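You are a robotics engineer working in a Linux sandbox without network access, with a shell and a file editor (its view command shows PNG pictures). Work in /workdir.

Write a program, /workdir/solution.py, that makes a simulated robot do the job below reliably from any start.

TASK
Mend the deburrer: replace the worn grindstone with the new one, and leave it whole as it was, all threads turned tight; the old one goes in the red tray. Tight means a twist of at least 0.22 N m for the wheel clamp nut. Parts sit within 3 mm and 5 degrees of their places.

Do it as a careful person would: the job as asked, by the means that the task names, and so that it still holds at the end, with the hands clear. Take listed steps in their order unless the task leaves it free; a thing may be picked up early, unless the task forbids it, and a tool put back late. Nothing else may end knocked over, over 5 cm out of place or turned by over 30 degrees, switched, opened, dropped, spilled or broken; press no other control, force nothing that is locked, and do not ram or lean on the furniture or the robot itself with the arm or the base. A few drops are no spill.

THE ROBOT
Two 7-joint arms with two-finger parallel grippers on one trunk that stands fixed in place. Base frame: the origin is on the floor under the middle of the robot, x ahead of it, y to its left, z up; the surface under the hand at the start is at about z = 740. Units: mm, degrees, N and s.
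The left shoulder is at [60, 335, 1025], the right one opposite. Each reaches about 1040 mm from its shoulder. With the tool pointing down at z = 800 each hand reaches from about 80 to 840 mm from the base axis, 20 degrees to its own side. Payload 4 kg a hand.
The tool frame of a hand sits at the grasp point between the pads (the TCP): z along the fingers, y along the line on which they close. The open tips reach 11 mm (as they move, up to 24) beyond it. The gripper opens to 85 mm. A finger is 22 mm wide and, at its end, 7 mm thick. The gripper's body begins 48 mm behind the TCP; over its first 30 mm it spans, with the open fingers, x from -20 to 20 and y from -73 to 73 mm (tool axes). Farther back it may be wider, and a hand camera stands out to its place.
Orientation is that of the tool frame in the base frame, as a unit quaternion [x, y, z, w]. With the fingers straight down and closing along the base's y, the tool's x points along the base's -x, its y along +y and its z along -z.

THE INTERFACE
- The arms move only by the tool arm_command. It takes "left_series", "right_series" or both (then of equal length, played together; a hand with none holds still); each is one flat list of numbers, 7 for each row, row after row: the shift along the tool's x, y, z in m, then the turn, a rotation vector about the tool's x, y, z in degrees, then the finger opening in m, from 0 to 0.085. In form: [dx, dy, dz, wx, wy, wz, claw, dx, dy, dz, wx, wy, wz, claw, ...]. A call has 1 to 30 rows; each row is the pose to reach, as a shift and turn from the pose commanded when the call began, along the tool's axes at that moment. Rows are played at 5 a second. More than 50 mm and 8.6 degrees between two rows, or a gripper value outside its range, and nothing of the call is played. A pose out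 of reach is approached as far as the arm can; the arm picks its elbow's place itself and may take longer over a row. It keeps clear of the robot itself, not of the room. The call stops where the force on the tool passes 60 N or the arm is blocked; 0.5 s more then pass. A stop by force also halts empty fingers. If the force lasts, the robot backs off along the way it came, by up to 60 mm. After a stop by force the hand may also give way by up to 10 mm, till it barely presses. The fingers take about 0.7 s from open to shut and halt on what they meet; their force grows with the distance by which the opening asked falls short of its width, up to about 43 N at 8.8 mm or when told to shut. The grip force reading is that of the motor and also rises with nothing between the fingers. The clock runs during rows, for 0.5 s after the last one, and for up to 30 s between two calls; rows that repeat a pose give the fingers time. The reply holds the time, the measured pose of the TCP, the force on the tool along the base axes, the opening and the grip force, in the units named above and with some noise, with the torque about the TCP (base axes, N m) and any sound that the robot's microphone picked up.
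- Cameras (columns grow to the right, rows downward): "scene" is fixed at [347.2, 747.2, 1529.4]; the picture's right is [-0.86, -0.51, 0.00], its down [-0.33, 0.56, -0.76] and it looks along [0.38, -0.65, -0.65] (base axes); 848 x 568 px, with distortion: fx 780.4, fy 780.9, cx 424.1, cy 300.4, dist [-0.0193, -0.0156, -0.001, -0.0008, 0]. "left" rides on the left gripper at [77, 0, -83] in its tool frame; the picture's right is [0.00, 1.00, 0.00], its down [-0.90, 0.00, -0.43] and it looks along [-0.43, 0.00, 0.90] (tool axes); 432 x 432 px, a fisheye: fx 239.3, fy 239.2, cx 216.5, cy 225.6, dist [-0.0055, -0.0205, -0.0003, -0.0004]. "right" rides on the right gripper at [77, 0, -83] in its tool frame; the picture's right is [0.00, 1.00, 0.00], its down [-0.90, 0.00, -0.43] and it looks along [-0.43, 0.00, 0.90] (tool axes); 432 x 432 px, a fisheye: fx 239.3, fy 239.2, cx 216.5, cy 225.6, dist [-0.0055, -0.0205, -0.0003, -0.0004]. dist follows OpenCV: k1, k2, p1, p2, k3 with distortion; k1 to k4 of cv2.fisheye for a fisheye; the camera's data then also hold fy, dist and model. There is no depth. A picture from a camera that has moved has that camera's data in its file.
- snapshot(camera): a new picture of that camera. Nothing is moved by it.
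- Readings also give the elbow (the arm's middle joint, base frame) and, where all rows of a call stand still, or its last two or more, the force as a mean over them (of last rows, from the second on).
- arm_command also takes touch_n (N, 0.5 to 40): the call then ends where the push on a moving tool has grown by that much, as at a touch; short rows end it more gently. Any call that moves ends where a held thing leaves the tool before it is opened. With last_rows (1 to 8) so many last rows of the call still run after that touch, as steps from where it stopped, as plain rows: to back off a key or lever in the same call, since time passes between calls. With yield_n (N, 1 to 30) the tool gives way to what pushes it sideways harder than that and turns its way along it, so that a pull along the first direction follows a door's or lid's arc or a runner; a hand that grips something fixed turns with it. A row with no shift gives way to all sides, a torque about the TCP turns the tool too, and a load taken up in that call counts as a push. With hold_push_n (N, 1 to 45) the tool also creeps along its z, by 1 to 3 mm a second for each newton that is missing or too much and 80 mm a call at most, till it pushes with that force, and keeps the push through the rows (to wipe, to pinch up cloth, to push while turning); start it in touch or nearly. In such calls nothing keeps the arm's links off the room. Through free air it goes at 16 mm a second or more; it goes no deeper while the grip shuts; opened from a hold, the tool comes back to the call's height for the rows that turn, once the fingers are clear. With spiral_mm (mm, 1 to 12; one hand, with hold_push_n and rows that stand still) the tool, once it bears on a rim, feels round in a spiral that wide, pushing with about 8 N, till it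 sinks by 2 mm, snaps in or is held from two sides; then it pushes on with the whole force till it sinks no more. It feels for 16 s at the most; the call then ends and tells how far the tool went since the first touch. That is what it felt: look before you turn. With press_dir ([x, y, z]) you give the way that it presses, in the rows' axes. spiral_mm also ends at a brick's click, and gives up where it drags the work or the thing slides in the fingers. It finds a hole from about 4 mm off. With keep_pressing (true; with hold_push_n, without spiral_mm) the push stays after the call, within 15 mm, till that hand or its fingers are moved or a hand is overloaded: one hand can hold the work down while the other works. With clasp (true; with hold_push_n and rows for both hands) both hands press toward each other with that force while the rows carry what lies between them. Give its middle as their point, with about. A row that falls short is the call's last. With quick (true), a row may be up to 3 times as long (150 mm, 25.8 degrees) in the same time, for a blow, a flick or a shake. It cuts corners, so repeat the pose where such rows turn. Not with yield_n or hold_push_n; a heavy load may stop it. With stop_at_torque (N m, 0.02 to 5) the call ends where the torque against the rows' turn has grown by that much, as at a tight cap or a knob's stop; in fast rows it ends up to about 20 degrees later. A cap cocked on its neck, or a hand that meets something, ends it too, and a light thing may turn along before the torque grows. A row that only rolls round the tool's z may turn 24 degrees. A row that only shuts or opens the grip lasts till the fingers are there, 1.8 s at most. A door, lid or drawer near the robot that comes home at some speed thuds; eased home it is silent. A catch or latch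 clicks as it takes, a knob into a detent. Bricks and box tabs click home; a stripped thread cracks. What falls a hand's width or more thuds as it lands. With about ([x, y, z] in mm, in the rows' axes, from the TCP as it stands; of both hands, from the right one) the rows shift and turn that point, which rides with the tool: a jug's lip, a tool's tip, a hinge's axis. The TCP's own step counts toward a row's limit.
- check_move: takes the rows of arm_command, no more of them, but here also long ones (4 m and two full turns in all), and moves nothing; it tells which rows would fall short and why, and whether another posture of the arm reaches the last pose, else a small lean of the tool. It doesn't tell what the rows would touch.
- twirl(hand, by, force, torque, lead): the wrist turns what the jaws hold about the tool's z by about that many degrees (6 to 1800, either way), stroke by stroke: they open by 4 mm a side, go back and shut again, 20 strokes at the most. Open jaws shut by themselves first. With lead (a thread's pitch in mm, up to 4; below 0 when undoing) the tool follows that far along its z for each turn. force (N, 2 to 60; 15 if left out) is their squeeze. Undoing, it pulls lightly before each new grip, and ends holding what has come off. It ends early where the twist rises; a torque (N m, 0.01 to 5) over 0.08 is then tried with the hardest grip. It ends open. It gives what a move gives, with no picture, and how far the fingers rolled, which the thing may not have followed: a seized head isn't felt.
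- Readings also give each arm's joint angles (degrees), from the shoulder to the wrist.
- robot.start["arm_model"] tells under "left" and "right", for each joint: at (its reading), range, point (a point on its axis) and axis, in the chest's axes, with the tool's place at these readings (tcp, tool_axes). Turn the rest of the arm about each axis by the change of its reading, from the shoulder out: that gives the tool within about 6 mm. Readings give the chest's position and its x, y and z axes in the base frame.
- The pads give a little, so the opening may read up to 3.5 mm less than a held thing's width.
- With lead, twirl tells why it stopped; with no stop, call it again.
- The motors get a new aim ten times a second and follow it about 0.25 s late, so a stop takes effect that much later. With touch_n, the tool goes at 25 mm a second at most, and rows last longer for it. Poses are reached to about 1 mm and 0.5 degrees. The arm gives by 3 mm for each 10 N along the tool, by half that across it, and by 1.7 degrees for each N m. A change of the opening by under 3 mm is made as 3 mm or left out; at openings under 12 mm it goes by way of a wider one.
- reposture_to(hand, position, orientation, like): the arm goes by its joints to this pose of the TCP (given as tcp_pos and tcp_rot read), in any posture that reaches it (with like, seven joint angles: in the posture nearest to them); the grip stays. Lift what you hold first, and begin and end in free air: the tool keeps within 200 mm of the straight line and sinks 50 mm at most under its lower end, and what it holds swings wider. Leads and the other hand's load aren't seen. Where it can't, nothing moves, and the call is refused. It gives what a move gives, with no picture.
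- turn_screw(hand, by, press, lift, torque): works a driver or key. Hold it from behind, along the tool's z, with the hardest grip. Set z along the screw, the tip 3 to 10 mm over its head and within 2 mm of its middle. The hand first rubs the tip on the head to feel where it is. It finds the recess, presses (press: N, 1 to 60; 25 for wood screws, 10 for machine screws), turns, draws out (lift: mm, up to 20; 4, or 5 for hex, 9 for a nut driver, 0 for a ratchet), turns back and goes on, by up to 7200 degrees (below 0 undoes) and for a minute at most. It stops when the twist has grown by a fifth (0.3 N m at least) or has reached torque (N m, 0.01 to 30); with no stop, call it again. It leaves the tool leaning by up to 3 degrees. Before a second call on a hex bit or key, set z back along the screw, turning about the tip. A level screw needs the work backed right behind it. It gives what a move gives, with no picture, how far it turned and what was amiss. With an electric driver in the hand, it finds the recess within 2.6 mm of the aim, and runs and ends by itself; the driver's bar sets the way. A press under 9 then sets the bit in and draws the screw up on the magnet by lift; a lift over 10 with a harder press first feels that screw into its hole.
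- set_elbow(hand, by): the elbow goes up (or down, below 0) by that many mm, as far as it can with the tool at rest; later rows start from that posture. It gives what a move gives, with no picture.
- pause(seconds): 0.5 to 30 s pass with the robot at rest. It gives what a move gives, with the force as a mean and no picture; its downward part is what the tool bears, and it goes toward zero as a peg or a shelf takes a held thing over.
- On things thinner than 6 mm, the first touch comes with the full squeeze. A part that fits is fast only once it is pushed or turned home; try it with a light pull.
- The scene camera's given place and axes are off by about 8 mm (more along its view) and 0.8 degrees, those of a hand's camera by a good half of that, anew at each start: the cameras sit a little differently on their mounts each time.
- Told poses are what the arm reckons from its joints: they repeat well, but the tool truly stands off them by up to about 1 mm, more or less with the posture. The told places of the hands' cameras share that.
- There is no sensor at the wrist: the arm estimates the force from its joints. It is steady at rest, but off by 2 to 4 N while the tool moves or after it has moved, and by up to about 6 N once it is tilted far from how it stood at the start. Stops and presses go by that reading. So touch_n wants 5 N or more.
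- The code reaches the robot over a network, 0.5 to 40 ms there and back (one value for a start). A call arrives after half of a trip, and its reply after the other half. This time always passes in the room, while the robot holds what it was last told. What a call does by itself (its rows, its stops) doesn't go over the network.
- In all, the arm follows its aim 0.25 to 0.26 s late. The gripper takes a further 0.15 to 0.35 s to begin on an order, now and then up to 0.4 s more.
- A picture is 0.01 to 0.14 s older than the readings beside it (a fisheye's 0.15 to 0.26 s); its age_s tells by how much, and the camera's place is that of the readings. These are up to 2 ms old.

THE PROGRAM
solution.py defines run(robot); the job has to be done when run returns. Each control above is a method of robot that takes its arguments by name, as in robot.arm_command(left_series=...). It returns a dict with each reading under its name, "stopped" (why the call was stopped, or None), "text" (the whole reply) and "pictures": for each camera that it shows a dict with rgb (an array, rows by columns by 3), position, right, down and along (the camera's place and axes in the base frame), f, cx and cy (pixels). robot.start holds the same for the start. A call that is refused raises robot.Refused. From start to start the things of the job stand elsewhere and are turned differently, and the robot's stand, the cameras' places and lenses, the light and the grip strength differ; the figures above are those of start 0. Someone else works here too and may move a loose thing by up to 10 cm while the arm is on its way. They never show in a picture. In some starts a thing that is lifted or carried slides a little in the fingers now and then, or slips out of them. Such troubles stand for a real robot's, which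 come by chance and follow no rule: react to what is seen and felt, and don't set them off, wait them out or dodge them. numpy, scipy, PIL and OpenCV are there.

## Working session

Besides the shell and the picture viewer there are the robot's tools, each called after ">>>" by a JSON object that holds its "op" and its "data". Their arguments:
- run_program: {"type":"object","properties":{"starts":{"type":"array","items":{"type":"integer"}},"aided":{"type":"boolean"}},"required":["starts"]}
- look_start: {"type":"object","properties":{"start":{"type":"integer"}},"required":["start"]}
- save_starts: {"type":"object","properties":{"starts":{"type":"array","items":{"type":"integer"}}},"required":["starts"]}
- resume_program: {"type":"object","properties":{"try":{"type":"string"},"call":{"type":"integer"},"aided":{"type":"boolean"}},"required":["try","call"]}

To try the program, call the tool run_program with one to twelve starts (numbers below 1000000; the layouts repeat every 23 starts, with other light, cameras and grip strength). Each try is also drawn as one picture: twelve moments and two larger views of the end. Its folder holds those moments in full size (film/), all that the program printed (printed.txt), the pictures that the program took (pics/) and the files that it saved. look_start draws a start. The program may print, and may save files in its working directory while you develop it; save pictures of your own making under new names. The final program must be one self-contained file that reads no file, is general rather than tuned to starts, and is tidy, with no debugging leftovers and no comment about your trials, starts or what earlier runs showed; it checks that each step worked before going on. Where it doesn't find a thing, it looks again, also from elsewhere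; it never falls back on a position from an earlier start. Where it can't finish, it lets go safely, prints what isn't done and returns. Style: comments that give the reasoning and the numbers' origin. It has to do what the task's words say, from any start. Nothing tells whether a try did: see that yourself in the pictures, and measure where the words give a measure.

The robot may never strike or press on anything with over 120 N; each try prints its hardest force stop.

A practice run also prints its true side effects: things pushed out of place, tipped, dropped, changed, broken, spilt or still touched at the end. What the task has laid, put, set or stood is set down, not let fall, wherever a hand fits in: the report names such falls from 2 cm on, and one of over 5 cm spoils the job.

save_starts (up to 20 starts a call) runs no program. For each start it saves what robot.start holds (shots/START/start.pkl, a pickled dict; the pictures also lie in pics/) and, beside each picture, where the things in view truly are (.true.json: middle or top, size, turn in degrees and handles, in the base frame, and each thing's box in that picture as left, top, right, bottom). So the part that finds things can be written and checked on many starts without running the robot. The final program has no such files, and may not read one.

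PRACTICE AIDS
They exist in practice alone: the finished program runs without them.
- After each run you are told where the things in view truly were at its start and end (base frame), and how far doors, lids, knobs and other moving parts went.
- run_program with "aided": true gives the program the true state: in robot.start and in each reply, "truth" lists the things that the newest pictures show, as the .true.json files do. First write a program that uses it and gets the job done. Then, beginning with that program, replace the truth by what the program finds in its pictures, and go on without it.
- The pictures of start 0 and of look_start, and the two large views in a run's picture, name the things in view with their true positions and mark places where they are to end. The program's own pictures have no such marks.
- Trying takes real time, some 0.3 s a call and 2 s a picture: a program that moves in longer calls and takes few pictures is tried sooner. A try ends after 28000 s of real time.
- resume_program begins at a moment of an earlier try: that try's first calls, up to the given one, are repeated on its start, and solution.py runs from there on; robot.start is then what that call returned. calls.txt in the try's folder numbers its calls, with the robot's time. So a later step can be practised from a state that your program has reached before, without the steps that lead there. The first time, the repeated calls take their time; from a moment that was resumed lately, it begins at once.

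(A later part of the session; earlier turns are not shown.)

```bash
cd /workdir && cat p1_vision.py
```

```text
from contextlib import suppress
from itertools import product

import cv2
import numpy as np
from scipy.spatial.transform import Rotation

# ---------------------------------------------------------------- poses
# A pose is (x, y, z, tilt about x, tilt about y, yaw) in mm and degrees. A part's frame
# has its origin in the middle of its foot. A hand's frame is its tool frame turned over,
# so that z points up the wrist and a hand with its fingers down has no tilt.

FLIP = np.diag([-1.0, 1.0, -1.0, 1.0])
inv = np.linalg.inv


def pose_at(xy, z, yaw=0.0):
    return np.array([xy[0], xy[1], z, 0.0, 0.0, yaw])


def raised(pose, by):
    return pose + [0, 0, by, 0, 0, 0]


def matrix(pose):
    result = np.eye(4)
    tilt = cv2.Rodrigues(np.radians([pose[3], pose[4], 0.0]))[0]
    result[:3, :3] = tilt @ cv2.Rodrigues(np.radians([0.0, 0.0, pose[5]]))[0]
    result[:3, 3] = pose[:3]
    return result


def tilt_to(axis):
    x, y, z = axis
    return np.degrees(np.arctan2(np.hypot(x, y), z)) * heading(np.degrees(np.arctan2(x, -y)))


def pose_of(frame, near_yaw=0.0):
    tilt = tilt_to(frame[:3, 2])
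    level = matrix([0, 0, 0, *tilt, 0]).T @ frame
    yaw = np.degrees(np.arctan2(level[1, 0], level[0, 0]))
    return np.r_[frame[:3, 3], tilt, near_yaw + wrap(yaw - near_yaw)]


def apply(frame, points):
    return points @ frame[:3, :3].T + frame[:3, 3]


def heading(degrees):
    return np.stack([np.cos(np.radians(degrees)), np.sin(np.radians(degrees))], -1)


def wrap(degrees):
    return (degrees + 180) % 360 - 180


def apart(a, b):
    return np.hypot(a[0] - b[0], a[1] - b[1])


def tilt_of(pose):
    return np.hypot(pose[3], pose[4])


# ---------------------------------------------------------------- the parts' shapes
# Sizes in mm, measured on the parts in calibrated pictures. An edge is a row of points,
# each with its outward normal and with how the colour (R, G, B) inside differs from outside.

ANY, DARK = (0, 0, 0), (-0.58, -0.58, -0.58)
ORANGE, RED, STEEL = (0.71, 0, -0.71), (0.3, -0.67, -0.67), (-0.58, -0.58, 0.3)


def circle(radius, z, inside, count, y=0.0):
    out = heading(np.arange(count) * 360 / count + 7)
    return np.c_[radius * out + [0, y], np.full(count, z), out, np.zeros(count), np.tile(inside, (count, 1))]


def line(begin, end, z, inside, count):
    """A straight edge, with the inside on its left."""
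    way = np.subtract(end, begin) / apart(begin, end)
    return np.c_[np.linspace(begin, end, count), np.tile([z, way[1], -way[0], 0, *inside], (count, 1))]


class Part:
    def __init__(self, name, edges, drums, paint=None, merit=0.0, turns=(), marks=(), width=0.0, grip=0.0):
        self.name = name
        self.edges = np.vstack(edges)
        self.tops = self.edges[:, 2] > 15   # the edges that show from any side
        self.drums = drums      # its body as upright cylinders: (y, radius, bottom, top)
        self.paint = paint      # points on it, and a test of their colour
        self.merit = merit      # the least match that counts as seeing it
        self.turns = turns      # yaws to try when looking for it; none if it is round
        self.marks = marks      # radii of the rings that both its faces show
        self.width = width      # where the fingers take it
        self.grip = grip        # height of the TCP over its foot when they do
        self.height = max((top for *_, top in drums), default=0)
        self.pose = None

    @property
    def middle(self):
        return apply(matrix(self.pose), np.array([0, 0, self.height / 2]))

    def hides(self, points, eye):
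        """Which points lie behind this part's body, seen from the eye."""
        local = inv(matrix(self.pose))
        points, eye = apply(local, points), apply(local, eye)
        ray = eye - points
        hidden = np.zeros(len(points), bool)
        for y, radius, bottom, top in self.drums:
            ends = np.clip((np.array([[bottom + 0.3], [top - 0.3]]) - points[:, 2]) / (ray[:, 2] + 1e-9), 0, 1)
            first, last = np.sort(ends, 0)
            start = points[:, :2] - [0, y]
            nearest = np.clip(-(start * ray[:, :2]).sum(1) / (ray[:, :2] ** 2).sum(1), first, last)
            hidden |= (last > first) & (np.hypot(*(start + nearest[:, None] * ray[:, :2]).T) < radius - 0.4)
        return hidden


# Colour tests on the log ratios R/G and G/B, which don't change with brightness.
def pink(rg, gb):
    return (rg - gb > 0.15) & (gb < 0.2)


def grey(rg, gb):
    return (rg - gb < 0.18) & (rg < 0.25)


def orange(rg, gb):
    return (rg > 0.2) & (gb > 0.25) & (rg + gb > 0.55)


def red(rg, gb):
    return (rg > 0.3) & (rg - gb > 0.25)


def make_stone(name, label, colour):
    rings = [circle(28, 19.5, ANY, 28), circle(18, 20.3, label, 20), circle(5.2, 20.3, DARK, 14), circle(28, 1, ANY, 20)]
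    return Part(name, rings, [(0, 28, 1, 19.5)], (circle(23, 20, ANY, 24), colour), 0.27, marks=(5.2, 18), width=56, grip=26)


def make_nut():
    rings = [circle(14.3, 20, ANY, 24), circle(5.1, 20, DARK, 20), circle(18, 2, ANY, 12)]
    drums = [(0, 14.6, 0, 20), (0, 18, 0, 2)]
    return Part("nut", rings, drums, (circle(10, 20, ANY, 24), grey), 0.45, marks=(5.1,), width=30, grip=29)


def make_hood(eyes=(-53.6, 53.6)):
    """Its eyes lie on its y axis and are caught from about 5 degrees off. Without them it is round."""
    rings = [circle(38.8, 64.8, ORANGE, 48), circle(11.9, 85.7, DARK, 16)]
    drums = [(0, 39, 0, 64.8), (0, 12, 64.8, 85.7)]
    for y in eyes:
        rings += [circle(10.1, 14.4, ORANGE, 16, y), circle(4.0, 14.4, DARK, 8, y)]
        drums += [(y, 10, 0, 14.4)]
    turns = sorted(np.arange(-90, 90, 7.5), key=abs) if eyes else ()
    return Part("hood", rings, drums, (circle(30, 64.8, ANY, 24), orange), 0.22, turns, width=24, grip=92)


def make_tray():
    corners = np.array([(-60, -75), (60, -75), (60, 75), (-60, 75), (-60, -75)])
    rim = [line(0.9 * a + 0.1 * b, 0.1 * a + 0.9 * b, 29, RED, 12) for a, b in zip(corners, corners[1:])]
    return Part("tray", rim, [], (circle(45, 4, ANY, 24), red), 0.35, [0])


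def make_machine():
    """Its frame lies on the top plate under the spindle, with x away from the tool rest."""
    plate = [line((-70, -84.8), (75, -84.8), 0, STEEL, 20), line((79.9, -80), (79.9, 80), 0, STEEL, 20),
             line((75, 84.8), (-70, 84.8), 0, STEEL, 20), line((-74.9, 80), (-74.9, 40), 0, STEEL, 8),
             line((-74.9, -40), (-74.9, -80), 0, STEEL, 8)]
    rest = [line((-52, -26), (-52, 26), 18, DARK, 10)]
    return Part("machine", plate + rest, [(0, 5, 0, 50), (0, 17, 0, 14)])


# ---------------------------------------------------------------- seeing

def finger_reach(opening):
    """How far the fingertips stand beyond the TCP: they swing out as they close."""
    return np.interp(opening, [0, 28, 55, 70, 85], [24, 23.5, 20, 16.5, 11])


class View:
    """One picture of a hand's fisheye camera, with the pose that the hand had."""

    def __init__(self, picture, hand_pose, opening, mount):
        self.lens = picture
        self.hand, self.opening = matrix(hand_pose), opening
        self.mount = mount
        self.image = cv2.GaussianBlur(picture["rgb"].astype(np.float32), (0, 0), 0.7)

    @property
    def eye(self):
        return (self.hand @ self.mount)[:3, 3]

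    def project(self, points):
        x, y, z = apply(inv(self.hand @ self.mount), points).T
        across = np.hypot(x, y) + 1e-9
        angle = np.minimum(np.arctan2(across, z), 1.3)
        scale = angle * np.polyval([*self.lens["dist"][::-1], 1], angle ** 2) / across
        return np.c_[self.lens["cx"] + self.lens["f"] * scale * x, self.lens["cy"] + self.lens["fy"] * scale * y]

    def shows(self, points):
        """Which points are inside the picture's circle and not behind the gripper."""
        off_centre = np.abs(self.project(points) - len(self.image) / 2) / len(self.image)
        shown = (off_centre.max(1) < 0.49) & (np.hypot(*off_centre.T) < 0.55)
        eye = self.mount[:3, 3]
        ray = apply(inv(self.hand), points) - eye
        for face in (-12, 0, 12):
            share = (face - eye[0]) / np.maximum(ray[:, 0], 1e-3)
            _, y, z = (eye + share[:, None] * ray).T
            up, out = z + finger_reach(self.opening), np.abs(y) - self.opening / 2
            finger = (up > -2) & (out > -1) & (out < 11 + np.maximum(0.25 * up, 2.0 * (up - 28)))
            shown &= ~((share < 1) & (finger | (z > 36)))
        return shown

    def sample(self, pixels, how=cv2.INTER_LINEAR):
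        return cv2.remap(self.image, pixels.astype(np.float32), None, how)

    def flatten(self, centre, z, cells, step):
        """The level plane at height z as a map: its points, their log colours, and which are shown.

        In log colours an edge is as strong in shade as in light."""
        offsets = np.arange(-cells, cells + 1) * step
        grid = np.stack(np.meshgrid(centre[0] + offsets, centre[1] + offsets, [z], indexing="ij"), -1)[:, :, 0]
        points, shape = grid.reshape(-1, 3), grid.shape[:2]
        colours = np.log(self.sample(self.project(points).reshape(*shape, 2)) + 8)
        return grid, colours, self.shows(points).reshape(shape)

    def find_edges(self, part, reach, others):
        """For each edge point that should be in sight, the strongest edge within reach pixels across it."""
        frame = matrix(part.pose)
        points = apply(frame, part.edges[:, :3])
        sighted = self.shows(points)
        for body in (part, *others):
            sighted &= ~body.hides(points, self.eye)
        index = np.flatnonzero(sighted)
        if not len(index):
            return index, np.zeros((0, 2)), np.zeros((0, 2)), 0
        points, out = points[index], part.edges[index, 3:6] @ frame[:3, :3].T
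        pixels = self.project(points)
        along = self.project(points + 0.2 * np.cross(frame[:3, 2], out)) - pixels
        normal = along[:, ::-1] * [1, -1] / (np.hypot(*along.T)[:, None] + 1e-9)
        normal *= np.sign(((self.project(points + 0.2 * out) - pixels) * normal).sum(1))[:, None]
        steps = np.arange(-reach - 1, reach + 1.01, 0.5)
        profile = self.sample(pixels[:, None] + steps[:, None] * normal[:, None], cv2.INTER_CUBIC)
        drop = (profile[:, :-2] - profile[:, 2:]) / (profile.mean(1, keepdims=True) + 8)
        inside = part.edges[index, None, 6:]
        strength = np.where(inside.any(2), (drop * inside).sum(2), np.linalg.norm(drop, axis=2))
        before, here, after = strength[:, :-2], strength[:, 1:-1], strength[:, 2:]
        peaks = (here >= before) & (here > after) & (here > 0.025)
        best = np.argmax(peaks * here / (1 + (steps[2:-2] / reach) ** 2), 1)
        before, here, after, found = (a[np.arange(len(best)), best] for a in (before, here, after, peaks))
        offset = steps[2:-2][best] + 0.25 * (before - after) / np.minimum(before - 2 * here + after, -1e-6)
        return index[found], (pixels + offset[:, None] * normal)[found], normal[found], len(index)


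def seek(view, part, pose, span, step=1.5):
    """Slides the part's edges over a square round the pose; returns the poses tried and their scores.

    A score of 1 means a clear edge of the right way and colour at each point in sight."""
    frame = matrix(pose)
    edges = part.edges[part.tops]
    inner = int(span / step)
    margin = int(np.hypot(*edges[:, :2].T).max() / step) + 2
    size = 2 * inner + 1
    total, count = np.zeros((2, size, size), np.float32)
    for z in np.unique(edges[:, 2]):
        _, colours, shown = view.flatten(pose, pose[2] + z, inner + margin, step)
        slope_x, slope_y = np.gradient(cv2.GaussianBlur(colours, (0, 0), 0.8), axis=(0, 1))
        norm = shown / ((slope_x ** 2 + slope_y ** 2).sum(2) + 0.03 ** 2)
        for edge in edges[edges[:, 2] == z]:
            i, j = margin + np.round(frame[:2, :2] @ edge[:2] / step).astype(int)
            window = np.s_[i:i + size, j:j + size]
            nx, ny = (frame[:2, :2] @ edge[3:5]).astype(np.float32)
            across = -nx * slope_x[window] - ny * slope_y[window]
            along = ny * slope_x[window] - nx * slope_y[window]
            power = (across ** 2).sum(2)
            if edge[6:].any():
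                power *= np.sign(across @ edge[6:].astype(np.float32))
            total += (power - (along ** 2).sum(2)) * norm[window]
            count += shown[window]
    offsets = np.arange(-inner, inner + 1) * step
    poses = np.tile(pose, (size, size, 1))
    poses[..., :2] += np.stack(np.meshgrid(offsets, offsets, indexing="ij"), -1)
    return poses, total / np.maximum(count, 0.7 * count.max() + 1)


def fit(views, parts, slack, others=(), reaches=(4, 2.5, 1.5), mount_slack=np.zeros(6)):
    """Moves the parts as one, and if asked the camera's mount, till their edges lie on those in the views.

    The slacks are how far each of the six numbers may be off; 0 keeps one fixed.
    Returns the share of the edge points in sight that found an edge within a pixel."""
    slack = np.r_[slack, mount_slack]
    free = np.eye(12)[slack > 0] * slack
    poses, mount = [part.pose for part in parts], views[0].mount

    def shift(change):
        change = change @ free
        for part, pose in zip(parts, poses):
            part.pose = pose + change[:6]
        for view in views:
            view.mount = mount @ matrix(change[6:])

    def misfit(change):
        shift(change)
        return np.concatenate([((view.project(apply(matrix(part.pose), part.edges[index, :3])) - pixels) * normal).sum(1)
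                               for view, part, (index, pixels, normal, _) in matches])

    change = np.zeros(len(free))
    for reach in reaches:
        matches = [(view, part, view.find_edges(part, reach, [p for p in (*parts, *others) if p is not part]))
                   for view in views for part in parts]
        error = misfit(change)
        slopes = np.array([(misfit(change + nudge) - error) / 1e-3 for nudge in 1e-3 * np.eye(len(free))]).T
        step = np.zeros(len(free))
        # Reweighting lets stray edges (shadows, glints) drop out. An edge is good to about 0.4 pixels.
        for spread in np.geomspace(reach, max(0.4, reach / 4), 6):
            weights = 1 / (1 + ((error + slopes @ step) / spread) ** 2) / 0.4 ** 2
            step = -np.linalg.solve(slopes.T * weights @ slopes + np.eye(len(free)), slopes.T * weights @ error + change)
        change = change + step
        error = misfit(change)
    return (np.abs(error) < 1).sum() / max(sum(match[3] for _, _, match in matches), 30)


def coloured(view, pose, points, test):
    """The share of a part's points that are in the picture and pass the colour test."""
    points = apply(matrix(pose), points[:, :3])
    red, green, blue = np.log(view.sample(view.project(points)[None])[0] + 8).T
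    return (test(red - green, green - blue) & view.shows(points)).mean()


def painted(view, part):
    return coloured(view, part.pose, *part.paint) >= 0.35


def find_window(view, hood):
    """The hood fits its pins both ways round; its window has to be on its -x side, toward the tool rest."""
    side = np.sign(apply(inv(matrix(hood.pose)), view.eye)[0])
    wall = np.array([(*(38 * side * heading(angle)), z) for angle in range(-20, 21, 10) for z in (15, 25, 35)])
    if (coloured(view, hood.pose, wall, orange) > 0.4) != (side > 0):
        hood.pose = hood.pose + [0, 0, 0, 0, 0, 180]
        return False
    return True


def recognise(view, part, guess, span, others=(), height_slack=0):
    """Looks for the part standing at the guess's height within span of it; True if its pose is now that."""
    poses, scores = seek(view, part, guess, span, step=1.5 if span < 200 else 2.0)
    for other in others:
        if other.drums and abs(other.pose[2] - guess[2]) < 10:
            scores[np.hypot(*(poses[..., :2] - other.pose[:2]).T).T < other.drums[0][1]] = 0
    kept, best, best_merit = part.pose, None, part.merit
    for _ in range(5):
        peak = np.unravel_index(scores.argmax(), scores.shape)
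        score = scores[peak]
        if score < best_merit:
            break
        scores[np.hypot(*(poses[..., :2] - poses[peak][:2]).T).T < 12] = 0
        for turn in part.turns or [0]:
            part.pose = poses[peak] + [0, 0, 0, 0, 0, turn]
            if not painted(view, part):
                break
            merit = score * fit([view], [part], [3, 3, height_slack, 0, 0, 4 * bool(part.turns)], others)
            if merit > best_merit * 1.02:
                best, best_merit = part.pose, merit
    part.pose = kept if best is None else best
    return best is not None


def red_patches(view, z):
    """Rough poses of the tray-sized red patches on the plane at height z, with y along their length."""
    grid, colours, shown = view.flatten(view.eye, z, 220, 2.5)
    mask = red(colours[..., 0] - colours[..., 1], colours[..., 1] - colours[..., 2]) & shown
    for outline in cv2.findContours(mask.astype(np.uint8), cv2.RETR_EXTERNAL, cv2.CHAIN_APPROX_SIMPLE)[0]:
        centre, sides, yaw = cv2.minAreaRect(grid[outline[:, 0, 1], outline[:, 0, 0], :2].astype(np.float32))
        if min(sides) > 80 and 120 < max(sides) < 220:
            yield centre, wrap(2 * (yaw + 90 * (sides[0] > sides[1]))) / 2


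def recognise_tray(view, tray, guess, span, others):
    """The tray's outline is its rim, but its foot on the sides that face the eye."""
    eye = apply(inv(matrix(guess)), view.eye)
    tray.edges[:, 2] = np.where(((eye - tray.edges[:, :3]) * tray.edges[:, 3:6]).sum(1) > 0, 1, 29)
    return recognise(view, tray, guess, span, others)


def match_machine(views, machine, hood):
    """Fits the machine under its hood, and the camera's mount with it; returns the share of edges that match."""
    mount_slack = [5, 5, 5, 0.5, 0.5, 0.5]      # the cameras sit off by about that, anew at each start
    top = make_hood(eyes=())
    top.pose = machine.pose
    fit(views, [top], [20, 20, 0, 0, 0, 0], reaches=(16, 12, 8, 5, 3, 2), mount_slack=mount_slack)
    # The round top has told the place; the plate and its tool rest tell which way the machine faces.
    matches = []
    for yaw in range(-180, 180, 10):
        machine.pose = hood.pose = pose_at(top.pose, top.pose[2], yaw)
        matches.append((fit(views[:3], [machine, hood], [0, 0, 0, 0, 0, 5], reaches=(10, 5, 2)), machine.pose[5]))
    machine.pose = hood.pose = pose_at(top.pose, top.pose[2], max(matches)[1])
    return fit(views, [machine, hood], [5, 5, 0, 0, 0, 3], reaches=(5, 3, 2, 1.5), mount_slack=mount_slack)
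```

```bash
cd /workdir && cat p1b_tumbled.py p2_hand.py
```

```text
# ---------------------------------------------------------------- seeing a part that has tumbled
# A part that has slipped may lie any way round. Only its round body is matched then,
# so a middle and an axis place it, and thousands of those can be tried at once.

def unit(vectors):
    return vectors / (np.linalg.norm(vectors, axis=-1, keepdims=True) + 1e-9)


class Outline:
    """Points and tangents on a part's round body, from its middle, with the eye on the +x side."""

    def __init__(self, part):
        drums = [drum for drum in part.drums if drum[0] == 0]
        self.size, self.middle = drums[0][1], part.height / 2
        self.whole = not part.turns     # the hood's window breaks its outline
        self.rims = np.array([(radius, z - self.middle) for _, radius, *ends in drums for z in ends])
        gap = self.size / 3
        rings = [*self.rims, *product(part.marks, (-self.middle, self.middle))]
        rows = [(*(radius * heading(angle)), z, *heading(angle + 90), 0) for radius, z in rings
                for angle in np.linspace(0, 360, max(8, int(2 * np.pi * radius / gap)), endpoint=False)]
        rows += [(0, side * radius, z - self.middle, 0, 0, 1) for _, radius, bottom, top in drums
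                 for side in (-1, 1) for z in np.arange(bottom + gap / 2, top, 0.7 * gap)]
        self.points, self.tangents = np.hsplit(np.array(rows, np.float32), 2)
        # For each degree between the axis and the line of sight: the points in sight, by the side that they show on.
        body = Part(part.name, [part.edges], drums)
        body.pose = pose_at((0, 0), -self.middle)
        self.weights = np.zeros((181, 4, len(rows)), np.float32)
        for weights, (z, x) in zip(self.weights, heading(np.arange(181))):
            sides = np.argmax(heading([0, 90, 180, 270]) @ np.array([[-z, 0, x], [0, 1, 0]]) @ self.points.T, 0)
            weights[sides, np.arange(len(rows))] = ~body.hides(self.points, 250 * np.array([x, 1e-3, z]))
        self.weights /= self.weights.sum(2, keepdims=True) + 2.5

    def depth(self, axes):
        """How far the body reaches below its middle."""
        rise = axes[:, 2:].clip(-1, 1)
        return (self.rims[:, 0] * np.sqrt(1 - rise ** 2) - self.rims[:, 1] * rise).max(1)


class EdgeMap:
    """The way that the edges of a picture run, drawn on a level plane. Angles are doubled, so their sense drops out."""

    def __init__(self, view, centre, span):
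        self.eye, self.z = view.eye.astype(np.float32), centre[2]
        self.step = (self.eye[2] - self.z) / view.lens["f"]
        grid, self.colours, self.shown = view.flatten(centre, self.z, int(span / self.step), self.step)
        self.corner = grid[0, 0]
        x, y = np.gradient(self.colours, axis=(0, 1))
        weight = self.shown / ((x * x + y * y).sum(2) + 0.035 ** 2)
        self.ways = np.dstack([(y * y - x * x).sum(2) * weight, -2 * (x * y).sum(2) * weight, self.shown])

    def blurred(self, layers, by):
        return cv2.GaussianBlur(layers.astype(np.float32), (0, 0), by / self.step)

    def sample(self, layers, rays):
        scale = (self.z - self.eye[2]) / rays[2]
        column, row = (((self.eye[i] - self.corner[i] + rays[i] * scale) / self.step).astype(np.float32) for i in (1, 0))
        return cv2.remap(layers, column, row, cv2.INTER_LINEAR)

    def promise(self, part, size, spots):
        """How far the picture has both edges and the part's colour round each spot."""
        paint = part.paint[1](*-np.diff(self.colours, axis=2).transpose(2, 0, 1)) & self.shown
        busy = np.linalg.norm(self.ways[..., :2], axis=2)
        both = self.blurred(paint, size / 2).clip(0, 0.4) * self.blurred(busy, size / 2).clip(0, 0.3)
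        return self.sample(both, (spots - self.eye).T.reshape(3, -1, 1000)).ravel()

    def match(self, outline, ways, middles, axes):
        """For each middle and axis: how well the outline lies on edges, and how much of it is in the picture."""
        to_eye = self.eye - middles
        up = (unit(to_eye) * axes).sum(1).clip(-1, 1)
        toward = unit(unit(to_eye) - up[:, None] * axes)
        basis = np.stack([toward.T, np.cross(axes, toward).T, axes.T], 2)
        rays, runs = basis @ outline.points.T - to_eye.T[..., None], basis @ outline.tangents.T
        x, y = runs[:2] - runs[2] * rays[:2] / rays[2]
        cosine, sine, shown = self.sample(ways, rays).transpose(2, 0, 1)
        agreement = (cosine * (x * x - y * y) + sine * 2 * x * y) / (x * x + y * y + 0.05)
        weights = outline.weights[np.degrees(np.arccos(up)).round().astype(int)]
        sides, shown = np.einsum("nsp,knp->ksn", weights, np.stack([agreement, shown]))
        # The worst side counts for half, or any straight edge would pass for a part on its side.
        worst = sides.min(0) if outline.whole else sides.mean(0)
        return np.stack([(sides.mean(0) + worst) / 2, shown.sum(0) / weights.sum((1, 2))])


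def locate(views, part, around, span, floor, allowed):
    """The best match within span of the point, and its pose: random guesses, of which the best are varied ever more finely.

    The functions tell the height of the floor under points, and at which the part's middle may be."""
    outline, random = Outline(part), np.random.default_rng(0)
    size = outline.size
    maps = [EdgeMap(view, around, 1.2 * span + 3 * size) for view in views]
    spots = around[:3] + random.uniform(-span, span, (1000 * max(30, int(span)), 3))
    spots[:, 2] = floor(spots) + 0.7 * size
    promise = sum(edges.promise(part, size, spots) for edges in maps) * allowed(spots)
    middles = spots[np.argsort(-promise * random.uniform(0.7, 1, len(spots)))[:30000]]
    axes = unit(random.normal(size=middles.shape))
    middles[:, 2] = floor(middles) + outline.depth(axes) + random.uniform(-40, 35, len(axes)).clip(0)
    for blur, keep in zip(np.geomspace(0.16, 0.022, 8) * size + 0.2, np.geomspace(1500, 100, 8).astype(int)):
        middles, axes = middles.astype(np.float32), axes.astype(np.float32)
        total, seen = sum(edges.match(outline, edges.blurred(edges.ways, blur), middles, axes) for edges in maps)
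        sunk = (floor(middles) + outline.depth(axes) - middles[:, 2] - 2).clip(0)
        scores = (total / np.maximum(seen, 2.5) - 0.02 * sunk) * allowed(middles)
        order = np.argsort(-scores)
        score, middle, axis = scores[order[0]], middles[order[0]], axes[order[0]]
        # One guess is kept of those that are alike, so that the runners-up live on.
        kinds = np.round(np.c_[middles, axes * size / 2][order] / (3 * blur))
        best = order[np.sort(np.unique(kinds, axis=0, return_index=True)[1])[:keep]].repeat(10)
        change = random.normal(0, blur, (2, len(best), 3)) * (np.arange(len(best)) % 10 > 0)[:, None]
        middles, axes = middles[best] + 0.7 * change[0], unit(axes[best] + 1.2 * change[1] / size)
    if len(part.drums) == 1 and axis[2] < 0:    # a stone is the same on both faces
        axis = -axis
    return score, np.r_[middle - outline.middle * axis, tilt_to(axis), 0]


# ---------------------------------------------------------------- moving

WRIST = 309.5   # from the TCP to the wrist's middle, by the arm model
REACH = 726.0   # from the shoulder to the wrist: the two links make 735, and straight they are weak
OPEN = 85.0
ELBOW_UP = [0, 15, -30, 80, 8, 88, 150]     # joint angles with the hand in front and the elbow over the shoulder


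class Slipped(Exception):
    """The part is no longer between the fingers."""


class Stuck(Exception):
    """The job can't go on."""


def hull(opening):
    """Points on the fingers, the gripper's body, the camera and the wrist, in the hand's frame."""
    tip, out = -finger_reach(opening), opening / 2
    fingers = [(x, side * (out + y), z) for x in (-11, 0, 11) for side in (-1, 1)
               for y, z in ((0, tip), (7, tip), (12, tip + 20), (15, tip + 36), (28, tip + 50))]
    body = [(x, y, 48) for x in (-20, 20) for y in np.linspace(-73, 73, 9)]
    camera = [(x, y, z) for x, z in ((-45, 90), (-62, 76), (-76, 62), (-100, 76)) for y in (-20, 0, 20)]
    wrist = [(*(48 * way), z) for way in heading(np.arange(0, 360, 45)) for z in range(115, 330, 35)]
    return np.array(fingers + body + camera + wrist, float)


class Hand:
    def __init__(self, robot, side):
        self.robot, self.side = robot, side
        self.sign = 1 if side == "left" else -1
        self.shoulder = np.array(robot.start["chest position"]) + [60, 335 * self.sign, 0]
        self.asked = OPEN
        self.load = self.hold = None    # the part in the fingers, and its frame in the hand's
        self.take_in(robot.start)
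        picture = robot.start["pictures"][side]
        camera = np.eye(4)
        camera[:3] = np.array([picture[key] for key in ("right", "down", "along", "position")]).T
        self.mount = inv(matrix(self.pose)) @ camera

    def bearing(self, point):
        return np.degrees(np.arctan2(point[1] - self.shoulder[1], point[0] - self.shoulder[0]))

    def middle_yaw(self, point):
        """The yaw at which the last joint, good for 175 degrees either way, stands at zero."""
        return self.bearing(point) + 180 * self.sign

    def easy_yaw(self, point):
        """A yaw with the camera on the robot's side, where nothing stands in its way."""
        return self.bearing(point) + 25 * self.sign

    def reaches(self, pose, spare=0):
        wrist = apply(matrix(pose), np.array([0, 0, WRIST]))
        lean = (wrist - pose[:3])[:2] / WRIST
        # The wrist bends by 117 degrees at most, so the hand leans little away from the shoulder.
        # The elbow swings to the side that the hand leans to, and right of the right arm is a wall.
        return (290 < np.linalg.norm(wrist - self.shoulder) < REACH - spare
                and abs(pose[5] - self.middle_yaw(pose)) < 168 - max(tilt_of(pose) - 18, 0) / 2
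                and lean @ heading(self.bearing(pose)) < 0.35 and (self.side == "left" or lean[1] > -0.32))

    def take_in(self, reply):
        self.reply = reply
        tool = np.eye(4)
        tool[:3, :3] = Rotation.from_quat(reply[self.side + "_tcp_rot"]).as_matrix()
        tool[:3, 3] = reply[self.side + "_tcp_pos"]
        roll = reply[self.side + "_joint angles"][6]
        self.pose = pose_of(tool @ FLIP, self.middle_yaw(tool[:3, 3]) - self.sign * roll)
        self.opening = reply[self.side + "_width"]
        if self.load:
            self.load.pose = pose_of(matrix(self.pose) @ self.hold, self.load.pose[5])
            if self.opening < self.load.width - 8 or "left the tool" in (reply["stopped"] or ""):
                self.load = None
                raise Slipped

    def play(self, rows, **options):
        self.take_in(self.robot.arm_command(**{self.side + "_series": [float(v) for v in rows]}, **options))
        return self.reply["stopped"]

    def follow(self, corners, step=30.0, rest=1, **options):
        """Goes through the poses in straight lines, step mm a row; returns why it was stopped, or None.

        Each move starts from the measured pose, so it also takes out what the last one missed by."""
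        path = [self.pose]
        for corner in corners:
            way = corner - path[-1]
            count = max(1, np.ceil(np.linalg.norm(way[:3]) / step), np.ceil(np.linalg.norm(way[3:]) / 7.5))
            path += list(np.linspace(path[-1], corner, int(count) + 1)[1:])
        path += [path[-1]] * rest
        for first in range(0, len(path) - 1, 30):
            origin, rows = inv(matrix(path[first]) @ FLIP), []
            for pose in path[first + 1:first + 31]:
                change = origin @ matrix(pose) @ FLIP
                turn = Rotation.from_matrix(change[:3, :3]).as_rotvec(degrees=True)
                rows += [*change[:3, 3] / 1000, *turn, self.asked / 1000]
            if self.play(rows, **options):
                break
        return self.reply["stopped"]

    def move(self, pose, **options):
        return self.follow([pose], **options)

    def rise(self, by, **options):
        return self.move(raised(self.pose, by), **options)

    def settle(self, pose):
        """A move misses by about 0.5 mm, after a strained grip by more; another takes that out."""
        for _ in range(3):
            self.move(pose, step=10, rest=2)
            if apart(pose, self.pose) < 0.6 and np.abs(pose - self.pose)[3:].max() < 0.5:
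                return

    def untwist(self):
        """With the second joint below zero the shoulder is turned half round, and the first soon meets its stop."""
        if self.reply[self.side + "_joint angles"][1] < 0:
            self.rise(max(1120 - self.pose[2], 0))      # the tool may sink 50 mm on the way
            tool = matrix(self.pose) @ FLIP
            self.take_in(self.robot.reposture_to(hand=self.side, position=tool[:3, 3].tolist(), like=ELBOW_UP,
                                                 orientation=Rotation.from_matrix(tool[:3, :3]).as_quat().tolist()))

    def roll(self, by):
        angles = [*np.linspace(0, by, int(abs(by) / 20) + 2)[1:], by, by]
        return self.play([v for angle in angles for v in (0, 0, 0, 0, 0, -angle, self.asked / 1000)])

    def set_fingers(self, opening):
        self.asked = min(opening, OPEN)
        self.follow([], rest=4)

    def let_go(self, opening):
        self.load = None
        self.set_fingers(opening)

    def look(self):
        # A fisheye picture is up to 0.26 s old, and the arm swings a little after a move.
        self.take_in(self.robot.pause(seconds=0.5))
        picture = self.robot.snapshot(camera=self.side)["pictures"][self.side]
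        return View(picture, self.pose, self.opening, self.mount)
```

```bash
cd /workdir && sed -n 1,400p p3_job.py
```

```text
# ---------------------------------------------------------------- the room on the bench

BENCH = 740.0
PLATE = BENCH + 70          # the machine's top plate
STONE_SEAT = PLATE + 14     # the flange under the stone
NUT_SEAT = STONE_SEAT + 20
STUD_TOP = PLATE + 50
PIN_TOP = PLATE + 27
THREAD = 9.0                # the nut rises so far before it is off its thread
STROKE = 270                # degrees that the wrist turns the nut with one grip
CLIMB = 1.5 * STROKE / 360  # at a pitch of 1.5 mm
TRAY_FLOOR = BENCH + 4
ASKEW = 13.0                # a part that is tilted by more degrees isn't taken as one that stands
CARRY = BENCH + 38          # a part's foot at this height clears the tray and the other small parts

# Bodies as boxes in their own frames: (middle x, middle y, half length, half width, top).
BOXES = {
    "machine": [(2.5, 0, 78, 85, 0), (0, 0, 14, 104, -63), (-63, 0, 11, 30, 18), (0, 0, 17, 17, 14), (0, 0, 5, 5, 50),
                (0, -53.6, 3, 3, 27), (0, 53.6, 3, 3, 27)],
    "hood": [(0, 0, 39, 39, 65), (0, 0, 12, 12, 87), (0, 0, 10, 64, 15)],
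    "nut": [(0, 0, 18, 18, 20)],
    "worn stone": [(0, 0, 28, 28, 20)],
    "new stone": [(0, 0, 28, 28, 20)],
    "tray": [(0, 0, 60, 75, 4), (-56, 0, 4, 75, 30), (56, 0, 4, 75, 30), (0, -71, 60, 4, 30), (0, 71, 60, 4, 30)],
}


def shortfall(points, bodies, beside, above):
    """How far the points have to rise to pass the bench and the bodies with these margins."""
    need = BENCH + above - points[:, 2].min()
    for body in bodies:
        pose, boxes = body.pose, BOXES[body.name]
        if tilt_of(pose) > ASKEW:
            size = np.linalg.norm(apply(matrix(pose), surface(body)) - body.middle, axis=1).max()
            pose, boxes = np.r_[body.middle, 0, 0, 0], [(0, 0, size, size, size)]
        local = apply(inv(matrix(pose)), points)
        for x, y, half_x, half_y, top in boxes:
            outside = np.maximum(np.abs(local[:, :2] - [x, y]) - [half_x, half_y], 0)
            over = np.hypot(*outside.T) < beside
            if over.any():
                need = max(need, top + above - local[over, 2].min())
    return need


def surface(part):
    """Points all over a part's ends, closer together than any margin is wide."""
    return np.vstack([circle(r, z, ANY, int(r * 0.7) + 1, y)[:, :3]
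                      for y, radius, *ends in part.drums for z in ends for r in np.arange(radius, 0, -10)])


class BenchMap:
    """Where the bench is bare: the smooth surface round the machine, up to the nearest sharp edge."""
    STEP, CELLS = 4.0, 130

    def __init__(self, views, machine, known):
        bare = False
        for view in views:
            self.grid, colours, shown = view.flatten(machine.pose, BENCH, self.CELLS, self.STEP)
            smooth = cv2.GaussianBlur(colours, (0, 0), 0.8)
            # Shadows on the bench change by under 4 % from cell to cell, outlines and print by far more.
            calm = shown & (np.abs(cv2.Laplacian(smooth, cv2.CV_32F)).max(2) < 0.025)
            calm &= np.hypot(*np.gradient(smooth.mean(2))) < 0.05
            calm = cv2.erode(calm.astype(np.uint8), np.ones((3, 3), np.uint8))
            _, regions = cv2.connectedComponents(calm, connectivity=4)
            distance = np.hypot(*(self.grid[..., :2] - machine.pose[:2]).T).T
            around = regions[(distance > 130) & (distance < 230) & (calm > 0)]
            if len(around):
                bare = bare | (regions == np.bincount(around).argmax())
        # The things of the job are reckoned with by their own shapes, wherever they are by then.
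        for body in known:
            local = apply(inv(matrix(body.pose)), self.grid)
            _, _, half_x, half_y, _ = BOXES[body.name][0]
            bare = bare | ((np.abs(local[..., 0]) < half_x + 40) & (np.abs(local[..., 1]) < half_y + 40))
        # Specks on the bench are no obstacles, and narrow smooth strips off it are no bench.
        bare = cv2.morphologyEx(bare.astype(np.uint8), cv2.MORPH_CLOSE, np.ones((5, 5), np.uint8))
        bare = cv2.morphologyEx(bare, cv2.MORPH_OPEN, np.ones((13, 13), np.uint8))
        self.distance = self.STEP * (cv2.distanceTransform(bare, cv2.DIST_L2, 3)
                                     - cv2.distanceTransform(1 - bare, cv2.DIST_L2, 3))

    def room(self, points):
        """How far the points are from anything unknown; below 0 inside it."""
        cells = np.round((points[:, :2] - self.grid[0, 0, :2]) / self.STEP).astype(int).clip(0, 2 * self.CELLS)
        return self.distance[cells[:, 0], cells[:, 1]]

    def leeway(self, points):
        """The room that points over the bench have: the leaflet leans back by a third of its height."""
        return (self.room(points) + (points[:, 2] - BENCH) / 3).min()


# ---------------------------------------------------------------- the job

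PIVOT = 14.0    # the pads touch a part this far beyond the TCP
HOVER = 45.0    # from so high over its grip, the camera sees a part whole beside the fingers


def grip_frame(part, spin, lean):
    """The hand's frame in the part's: spun about its axis, and leaning back toward the camera's side."""
    # From the side, the fingers' 22 mm have to pass the hood's top or the nut's flange; from below they take the flange.
    pads = 4 if abs(lean) > 125 else part.grip - PIVOT + 3 * (abs(lean) > 40)
    return matrix(pose_at((0, 0), pads, spin)) @ matrix([0, 0, 0, 0, -lean, 0]) @ matrix(pose_at((0, 0), PIVOT))


def leaning(xy, z, yaw, lean):
    return pose_of(matrix(pose_at(xy, z, yaw)) @ matrix([0, 0, 0, 0, -lean, 0]), yaw)


LEAST_MATCH = {"hood": 0.22, "nut": 0.24, "worn stone": 0.33, "new stone": 0.33}     # stray edges reach about 0.2


class Job:
    def __init__(self, robot):
        self.hands = [Hand(robot, "right"), Hand(robot, "left")]
        self.hand = self.hands[1]   # the one at work; the other waits aside
        self.machine, self.tray = make_machine(), make_tray()
        self.hood, self.nut = make_hood(), make_nut()
        self.worn = make_stone("worn stone", (0.6, 0.75, 0), grey)
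        self.new = make_stone("new stone", (0, 0.85, 0.5), pink)
        self.bench = None

    def bodies(self, but=None):
        every = (self.machine, self.tray, self.hood, self.nut, self.worn, self.new)
        return [body for body in every if body.pose is not None and body is not but]

    def on_spindle(self, z):
        return pose_at(self.machine.pose, z, self.machine.pose[5])

    def mounted(self, pose):
        return apart(pose, self.machine.pose) < 4

    def stands(self, part):
        """Whether it is upright on the spindle, the bench, the plate or the tray's floor."""
        levels = self.seats(part) if self.mounted(part.pose) else [self.floor_under(part.pose)]
        return tilt_of(part.pose) < ASKEW and np.abs(np.array(levels) - part.pose[2]).min() < 4

    def seats(self, part):
        """The heights at which the part can sit on the spindle."""
        if part is self.nut:
            return np.arange(NUT_SEAT, NUT_SEAT + THREAD + 1, 1.5)
        return [PLATE if part is self.hood else STONE_SEAT]

    # ------------------------------------------------------------ getting about

    def travel(self, goal, margin=14):
        """Takes the hand to the pose over whatever stands between, a part no higher than it has to go."""
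        hand, part = self.hand, self.hand.load
        points, lowest = hull(max(hand.asked, hand.opening)), CARRY
        if part:
            points = np.vstack([points, apply(hand.hold, surface(part))])
        else:
            lowest, margin = BENCH + 125, 25
        length = apart(hand.pose, goal)
        path = np.linspace(hand.pose, goal, int(max(length / 12, np.linalg.norm((goal - hand.pose)[3:]) / 7, 1)) + 1)
        floors = []
        for pose in path:
            placed = apply(matrix(pose), points)
            need = max(lowest - placed[:, 2].min(), shortfall(placed, self.bodies(part), margin + 4, margin))
            floors.append(pose[2] + (need if part else max(need, 0)))
        along = np.linspace(0, length, len(path))
        path[:, 2] = (np.array(floors) - np.abs(along - along[:, None])).max(1)    # ramps of 45 degrees
        bends = np.r_[True, np.abs(np.diff(path[:, 2], 2)) > 1, True]
        stopped = hand.follow([*path[bends], goal], step=22 if part else 35)
        if stopped:
            raise Stuck(f"the {hand.side} hand was stopped on its way: {stopped}")

    def withdraw(self):
        """Puts the working hand aside, where the other has the bench to itself.

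        A wall lamp hangs beside the right upper arm, so that arm waits stretched out, with its elbow low."""
        hand = self.hand
        if hand.side == "left":
            spot, z = hand.shoulder[:2] + [410, 85], BENCH + 320
        else:
            spot, z = np.array([hand.shoulder[0] + 630, self.machine.pose[1] - 300]), BENCH + 240
        hand.asked = OPEN
        self.travel(pose_at(spot, z, hand.easy_yaw(spot)))

    def use(self, hand):
        if hand is not self.hand:
            self.withdraw()
            self.hand = hand

    def view_from(self, xy, z, yaw=None, lean=0.0, stretch=0):
        """Looks from about there. An arm that is too short tips its hand outward by up to stretch degrees, or stays nearer."""
        hand = self.hand
        pose = leaning(xy, z, hand.easy_yaw(xy) if yaw is None else yaw, lean)
        bearing = hand.bearing(xy)
        for _ in range(90):
            if self.bench and pose[2] < BENCH + 290 and self.bench.leeway(apply(matrix(pose), hull(OPEN))) < 10:
                pose[2] += 10
            elif hand.reaches(pose):
                break
            elif apart(pose, hand.shoulder) < 400:
                pose[:2] += 5 * heading(bearing)
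            elif tilt_of(pose) < stretch:
                pose[3:5] += 2 * heading(bearing - 90)
            else:
                pose[:2] -= 5 * heading(bearing)
        hand.asked = OPEN
        self.travel(pose)
        return hand.look()

    # ------------------------------------------------------------ getting to know the bench

    def overviews(self):
        """Pictures of the whole bench, the middle first, from above the leaflet's 265 mm."""
        hand = self.hand
        for inward, turn in ((28, 25), (48, 25), (15, 25), (15, 205), (48, 205)):
            spot = hand.shoulder[:2] + 600 * heading(-hand.sign * inward)
            yield self.view_from(spot, BENCH + 290, hand.bearing(spot) + hand.sign * turn)

    def find_machine(self):
        """The hood's round top gives the machine's place, even to a camera that sits some millimetres off."""
        top = make_hood(eyes=())
        for view in self.overviews():
            if recognise(view, top, pose_at(view.hand[:2, 3], PLATE), 330, height_slack=8):
                top.pose[2] = PLATE
                if recognise(self.view_from(top.pose, BENCH + 280), top, top.pose, 40, height_slack=8):
                    self.machine.pose = pose_at(top.pose, PLATE)
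                    return view
        raise Stuck("the deburrer is nowhere to be seen")

    def calibrate(self):
        """Finds how the hand's camera truly sits, from the machine seen with the hand turned and leaning.

        Turning tells an offset of the camera from one of the machine; heights and leans tell its angles."""
        hand, machine, hood = self.hand, self.machine, self.hood
        bearing = hand.bearing(machine.pose)
        views = [self.view_from(machine.pose[:2] + shift * heading(bearing + 90), PLATE + z, bearing + hand.sign * turn, lean)
                 for shift, z, turn, lean in ((-45, 165, 25, 0), (0, 130, 110, 0), (0, 130, 195, 0),
                                              (45, 150, 50, 0), (0, 125, 25, 20), (0, 112, 25, 0))]
        share = match_machine(views, machine, hood)
        print(f". calibrated {hand.side} {share:.2f} {self.machine.pose.round(2)} {pose_of(inv(hand.mount) @ views[0].mount).round(2)}")
        if share < 0.55:
            raise Stuck(f"the deburrer doesn't look as it should to the {hand.side} camera")
        hand.mount = views[0].mount
        return views

    def survey(self):
        views = []
        for hand in self.hands:
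            hand.untwist()
        for hand in self.hands:
            self.use(hand)
            overview = self.find_machine() if self.machine.pose is None else next(self.overviews())
            views += [overview] + self.calibrate()
            overview.mount = hand.mount
        self.worn.pose, self.nut.pose = self.on_spindle(STONE_SEAT), self.on_spindle(NUT_SEAT)
        if not any(self.spot_tray(view) for view in views):
            self.find_tray()
        if not any(recognise(view, self.new, pose_at(view.hand[:2, 3] + [60, 0], BENCH), 380) for view in views):
            self.search(self.new)
        self.bench = BenchMap(views, self.machine, (self.machine, self.tray, self.new))
        print(". survey", self.tray.pose.round(1), self.new.pose.round(1))

    # ------------------------------------------------------------ finding parts

    def floor_under(self, points):
        floor = np.full(points.shape[:-1], BENCH)
        for body in (self.machine, self.tray):
            x, y, half_x, half_y, top = BOXES[body.name][0]
            local = apply(inv(matrix(body.pose)), points[..., :3])
            floor[(np.abs(local[..., 0] - x) < half_x) & (np.abs(local[..., 1] - y) < half_y)] = body.pose[2] + top
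        return floor

    def spot_tray(self, view):
        guesses = [(pose_at(xy, BENCH, yaw), 40) for xy, yaw in red_patches(view, BENCH + 29)]
        if self.tray.pose is not None:
            guesses.insert(0, (self.tray.pose, 120))
        return any(recognise_tray(view, self.tray, guess, span, self.bodies(self.tray)) for guess, span in guesses)

    def find_tray(self):
        for hand in self.hands:
            self.use(hand)
            if any(self.spot_tray(view) for view in self.overviews()):
                return
        raise Stuck("the red tray is nowhere to be seen")

    def views_round(self, point, z):
        """Three pictures of a place, the camera on another side of it each time."""
        for turn in (25, 115, 205):
            yield self.view_from(point, z, self.hand.bearing(point) + self.hand.sign * turn, stretch=30)

    def searches(self, part):
        """Sets of pictures, each with the square that it covers: round the part's last place, then all the bench."""
        if part.pose is not None:
            last = pose_at(part.middle, BENCH + 30)
            yield list(self.views_round(last, PLATE + 160)), last, 330
        for hand in sorted(self.hands, key=lambda hand: hand is not self.hand):
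            self.use(hand)
            yield list(self.overviews()), pose_at(self.machine.pose, BENCH + 30), 450

    def search(self, part):
        """Finds a part that has gone astray, however it lies. Each likely place gets a look from close by."""
        if part.pose is not None and apart(part.pose, self.machine.pose) < 60:
            if self.height_on_spindle(self.view_from(self.machine.pose, PLATE + 140), part):
                return
        taken = [(body.middle, 0.8 * body.width if body is not self.hood else 40) for body in self.bodies(part) if body.width]

        def allowed(points):
            free = np.all([np.linalg.norm(points - middle, axis=1) > 0.7 * size for middle, size in taken], 0)
            return free & (self.bench.room(points) > -40 if self.bench else True)

        for views, around, span in self.searches(part):
            for _ in range(3):
                score, part.pose = locate(views, part, around, span, self.floor_under, allowed)
                middle = part.middle
                print(f". far {part.name} {score:.2f} {middle.round()} {tilt_of(part.pose):.0f}")
                if score < 0.6 * LEAST_MATCH[part.name]:
                    break
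                if np.mean([painted(view, part) for view in views]) > 0.3 and self.look_closely(part, allowed):
                    return
                taken.append((middle, 1.5 * part.drums[0][1]))
        raise Stuck(f"the {part.name} is nowhere to be seen")

    def look_closely(self, part, allowed):
        middle = part.middle
        self.use(min(self.hands, key=lambda hand: max(apart(hand.shoulder, middle) - 680, 0) + 20 * (hand is not self.hand)))
        views = list(self.views_round(middle, middle[2] + part.height / 2 + 70))
        score, part.pose = locate(views, part, middle, 28, self.floor_under, allowed)
        print(f". near {part.name} {score:.2f} {part.middle.round()} {tilt_of(part.pose):.0f}")
        if score < LEAST_MATCH[part.name] or not any(painted(view, part) for view in views):
            return False
        if tilt_of(part.pose) < ASKEW:
            kept = part.pose
            if apart(kept, self.machine.pose) < 8 and self.height_on_spindle(views[0], part):
                return True
            floor = self.floor_under(kept)
            if abs(kept[2] - floor) < 5:
                part.pose = pose_at(part.middle, floor)
                any(recognise(view, part, part.pose, 10, self.bodies(part)) for view in views)
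        return True

    def keep_track(self, view):
        """Follows the loose things on the bench, which someone may have moved by up to 100 mm."""
        for part in self.bodies(self.hand.load):
            was = part.pose
            if was[2] < BENCH + 10 and tilt_of(was) < ASKEW and view.shows(apply(matrix(was), part.paint[0][:, :3])).all():
                find = recognise_tray if part is self.tray else recognise
                if not find(view, part, was, 20, self.bodies(part)):
                    find(view, part, was, 120, self.bodies(part))
                if apart(was, part.pose) < 5:
                    part.pose = was
                if part.pose is not was:
                    print(f". tracked {part.name} {(part.pose - was).round(1)}")

    def sight_machine(self, view):
        """The arm's reckoning is off by up to 1 mm with its posture, so the machine is taken from each close picture."""
        kept = self.machine.pose
        share = fit([view], [self.machine], [1.5, 1.5, 0, 0, 0, 0.3], self.bodies(self.machine), (3, 2, 1.5))
        print(f". machine {share:.2f} {(self.machine.pose - kept).round(2)}")
        if share < 0.5 or apart(kept, self.machine.pose) > 3:
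            self.machine.pose = kept

    def height_on_spindle(self, view, part):
        """The height at which the part sits on the spindle (the hood: on its pins), or None if it doesn't."""
        self.sight_machine(view)
        kept, matches = part.pose, []
        for z in self.seats(part):
            part.pose = self.on_spindle(z)
            matches.append((fit([view], [part], [0.2, 0.2, 2, 0, 0, 0], self.bodies(part), (2.5, 1.5)), part.pose[2]))
        share, z = max(matches)
        print(f". on spindle {part.name} {share:.2f} {z:.1f}")
        part.pose = self.on_spindle(z)
        if share > 0.5 and painted(view, part):
            return z
        part.pose = kept
        return None

    # ------------------------------------------------------------ taking hold

    def hand_poses(self, hand, part, pose, spins, lean, opening, spare=0):
        """For each spin with which the hand can work on the part there: a cost, and the hand's pose."""
        points, options = hull(opening), {}
        for spin in spins:
            frame = matrix(pose) @ grip_frame(part, spin, lean)
            goal = pose_of(frame, hand.middle_yaw(pose))
            if not (hand.reaches(goal, spare) and hand.reaches(raised(goal, 62), spare)):
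                continue
            placed = apply(frame, points)
            gaps = [gap for gap in (3, 7, 12, 20) if shortfall(placed, self.bodies(part), gap, 1.5) <= 0]
            if gaps:
                room = 1.5 * max(gaps) + min(self.bench.leeway(placed), 25)
                options[spin] = abs(goal[5] - hand.easy_yaw(pose)) / 10 - room, goal
        return options

    def plan(self, part, target, failed):
        """The hand, and the pose for it, to take the part: if it can be, so that it can be put at the target."""
        options = []
        for hand, lean in product(self.hands, (0, 10, 18)):
            spins = np.arange(0, 360, 15) - (0 if part is self.hood else part.pose[5])
            puts = self.hand_poses(hand, part, target, spins, lean, part.width + 16, 15)
            for spin, (cost, goal) in self.hand_poses(hand, part, part.pose, spins, lean, part.width + 22).items():
                if part is self.hood:
                    # Held with the eyes beside the fingers, both are in sight and a lean doesn't matter.
                    cost += 60 * abs(np.sin(np.radians(spin))) + 100 * (spin not in puts)
                cost += 100 * (not puts) + 3 * lean + 5 * (hand is not self.hand) + apart(hand.shoulder, target) / 20
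                cost += 40 * sum(hand is other and abs(goal[5] - yaw) < 25 for other, yaw in failed)
                options.append((cost, hand, goal))
```

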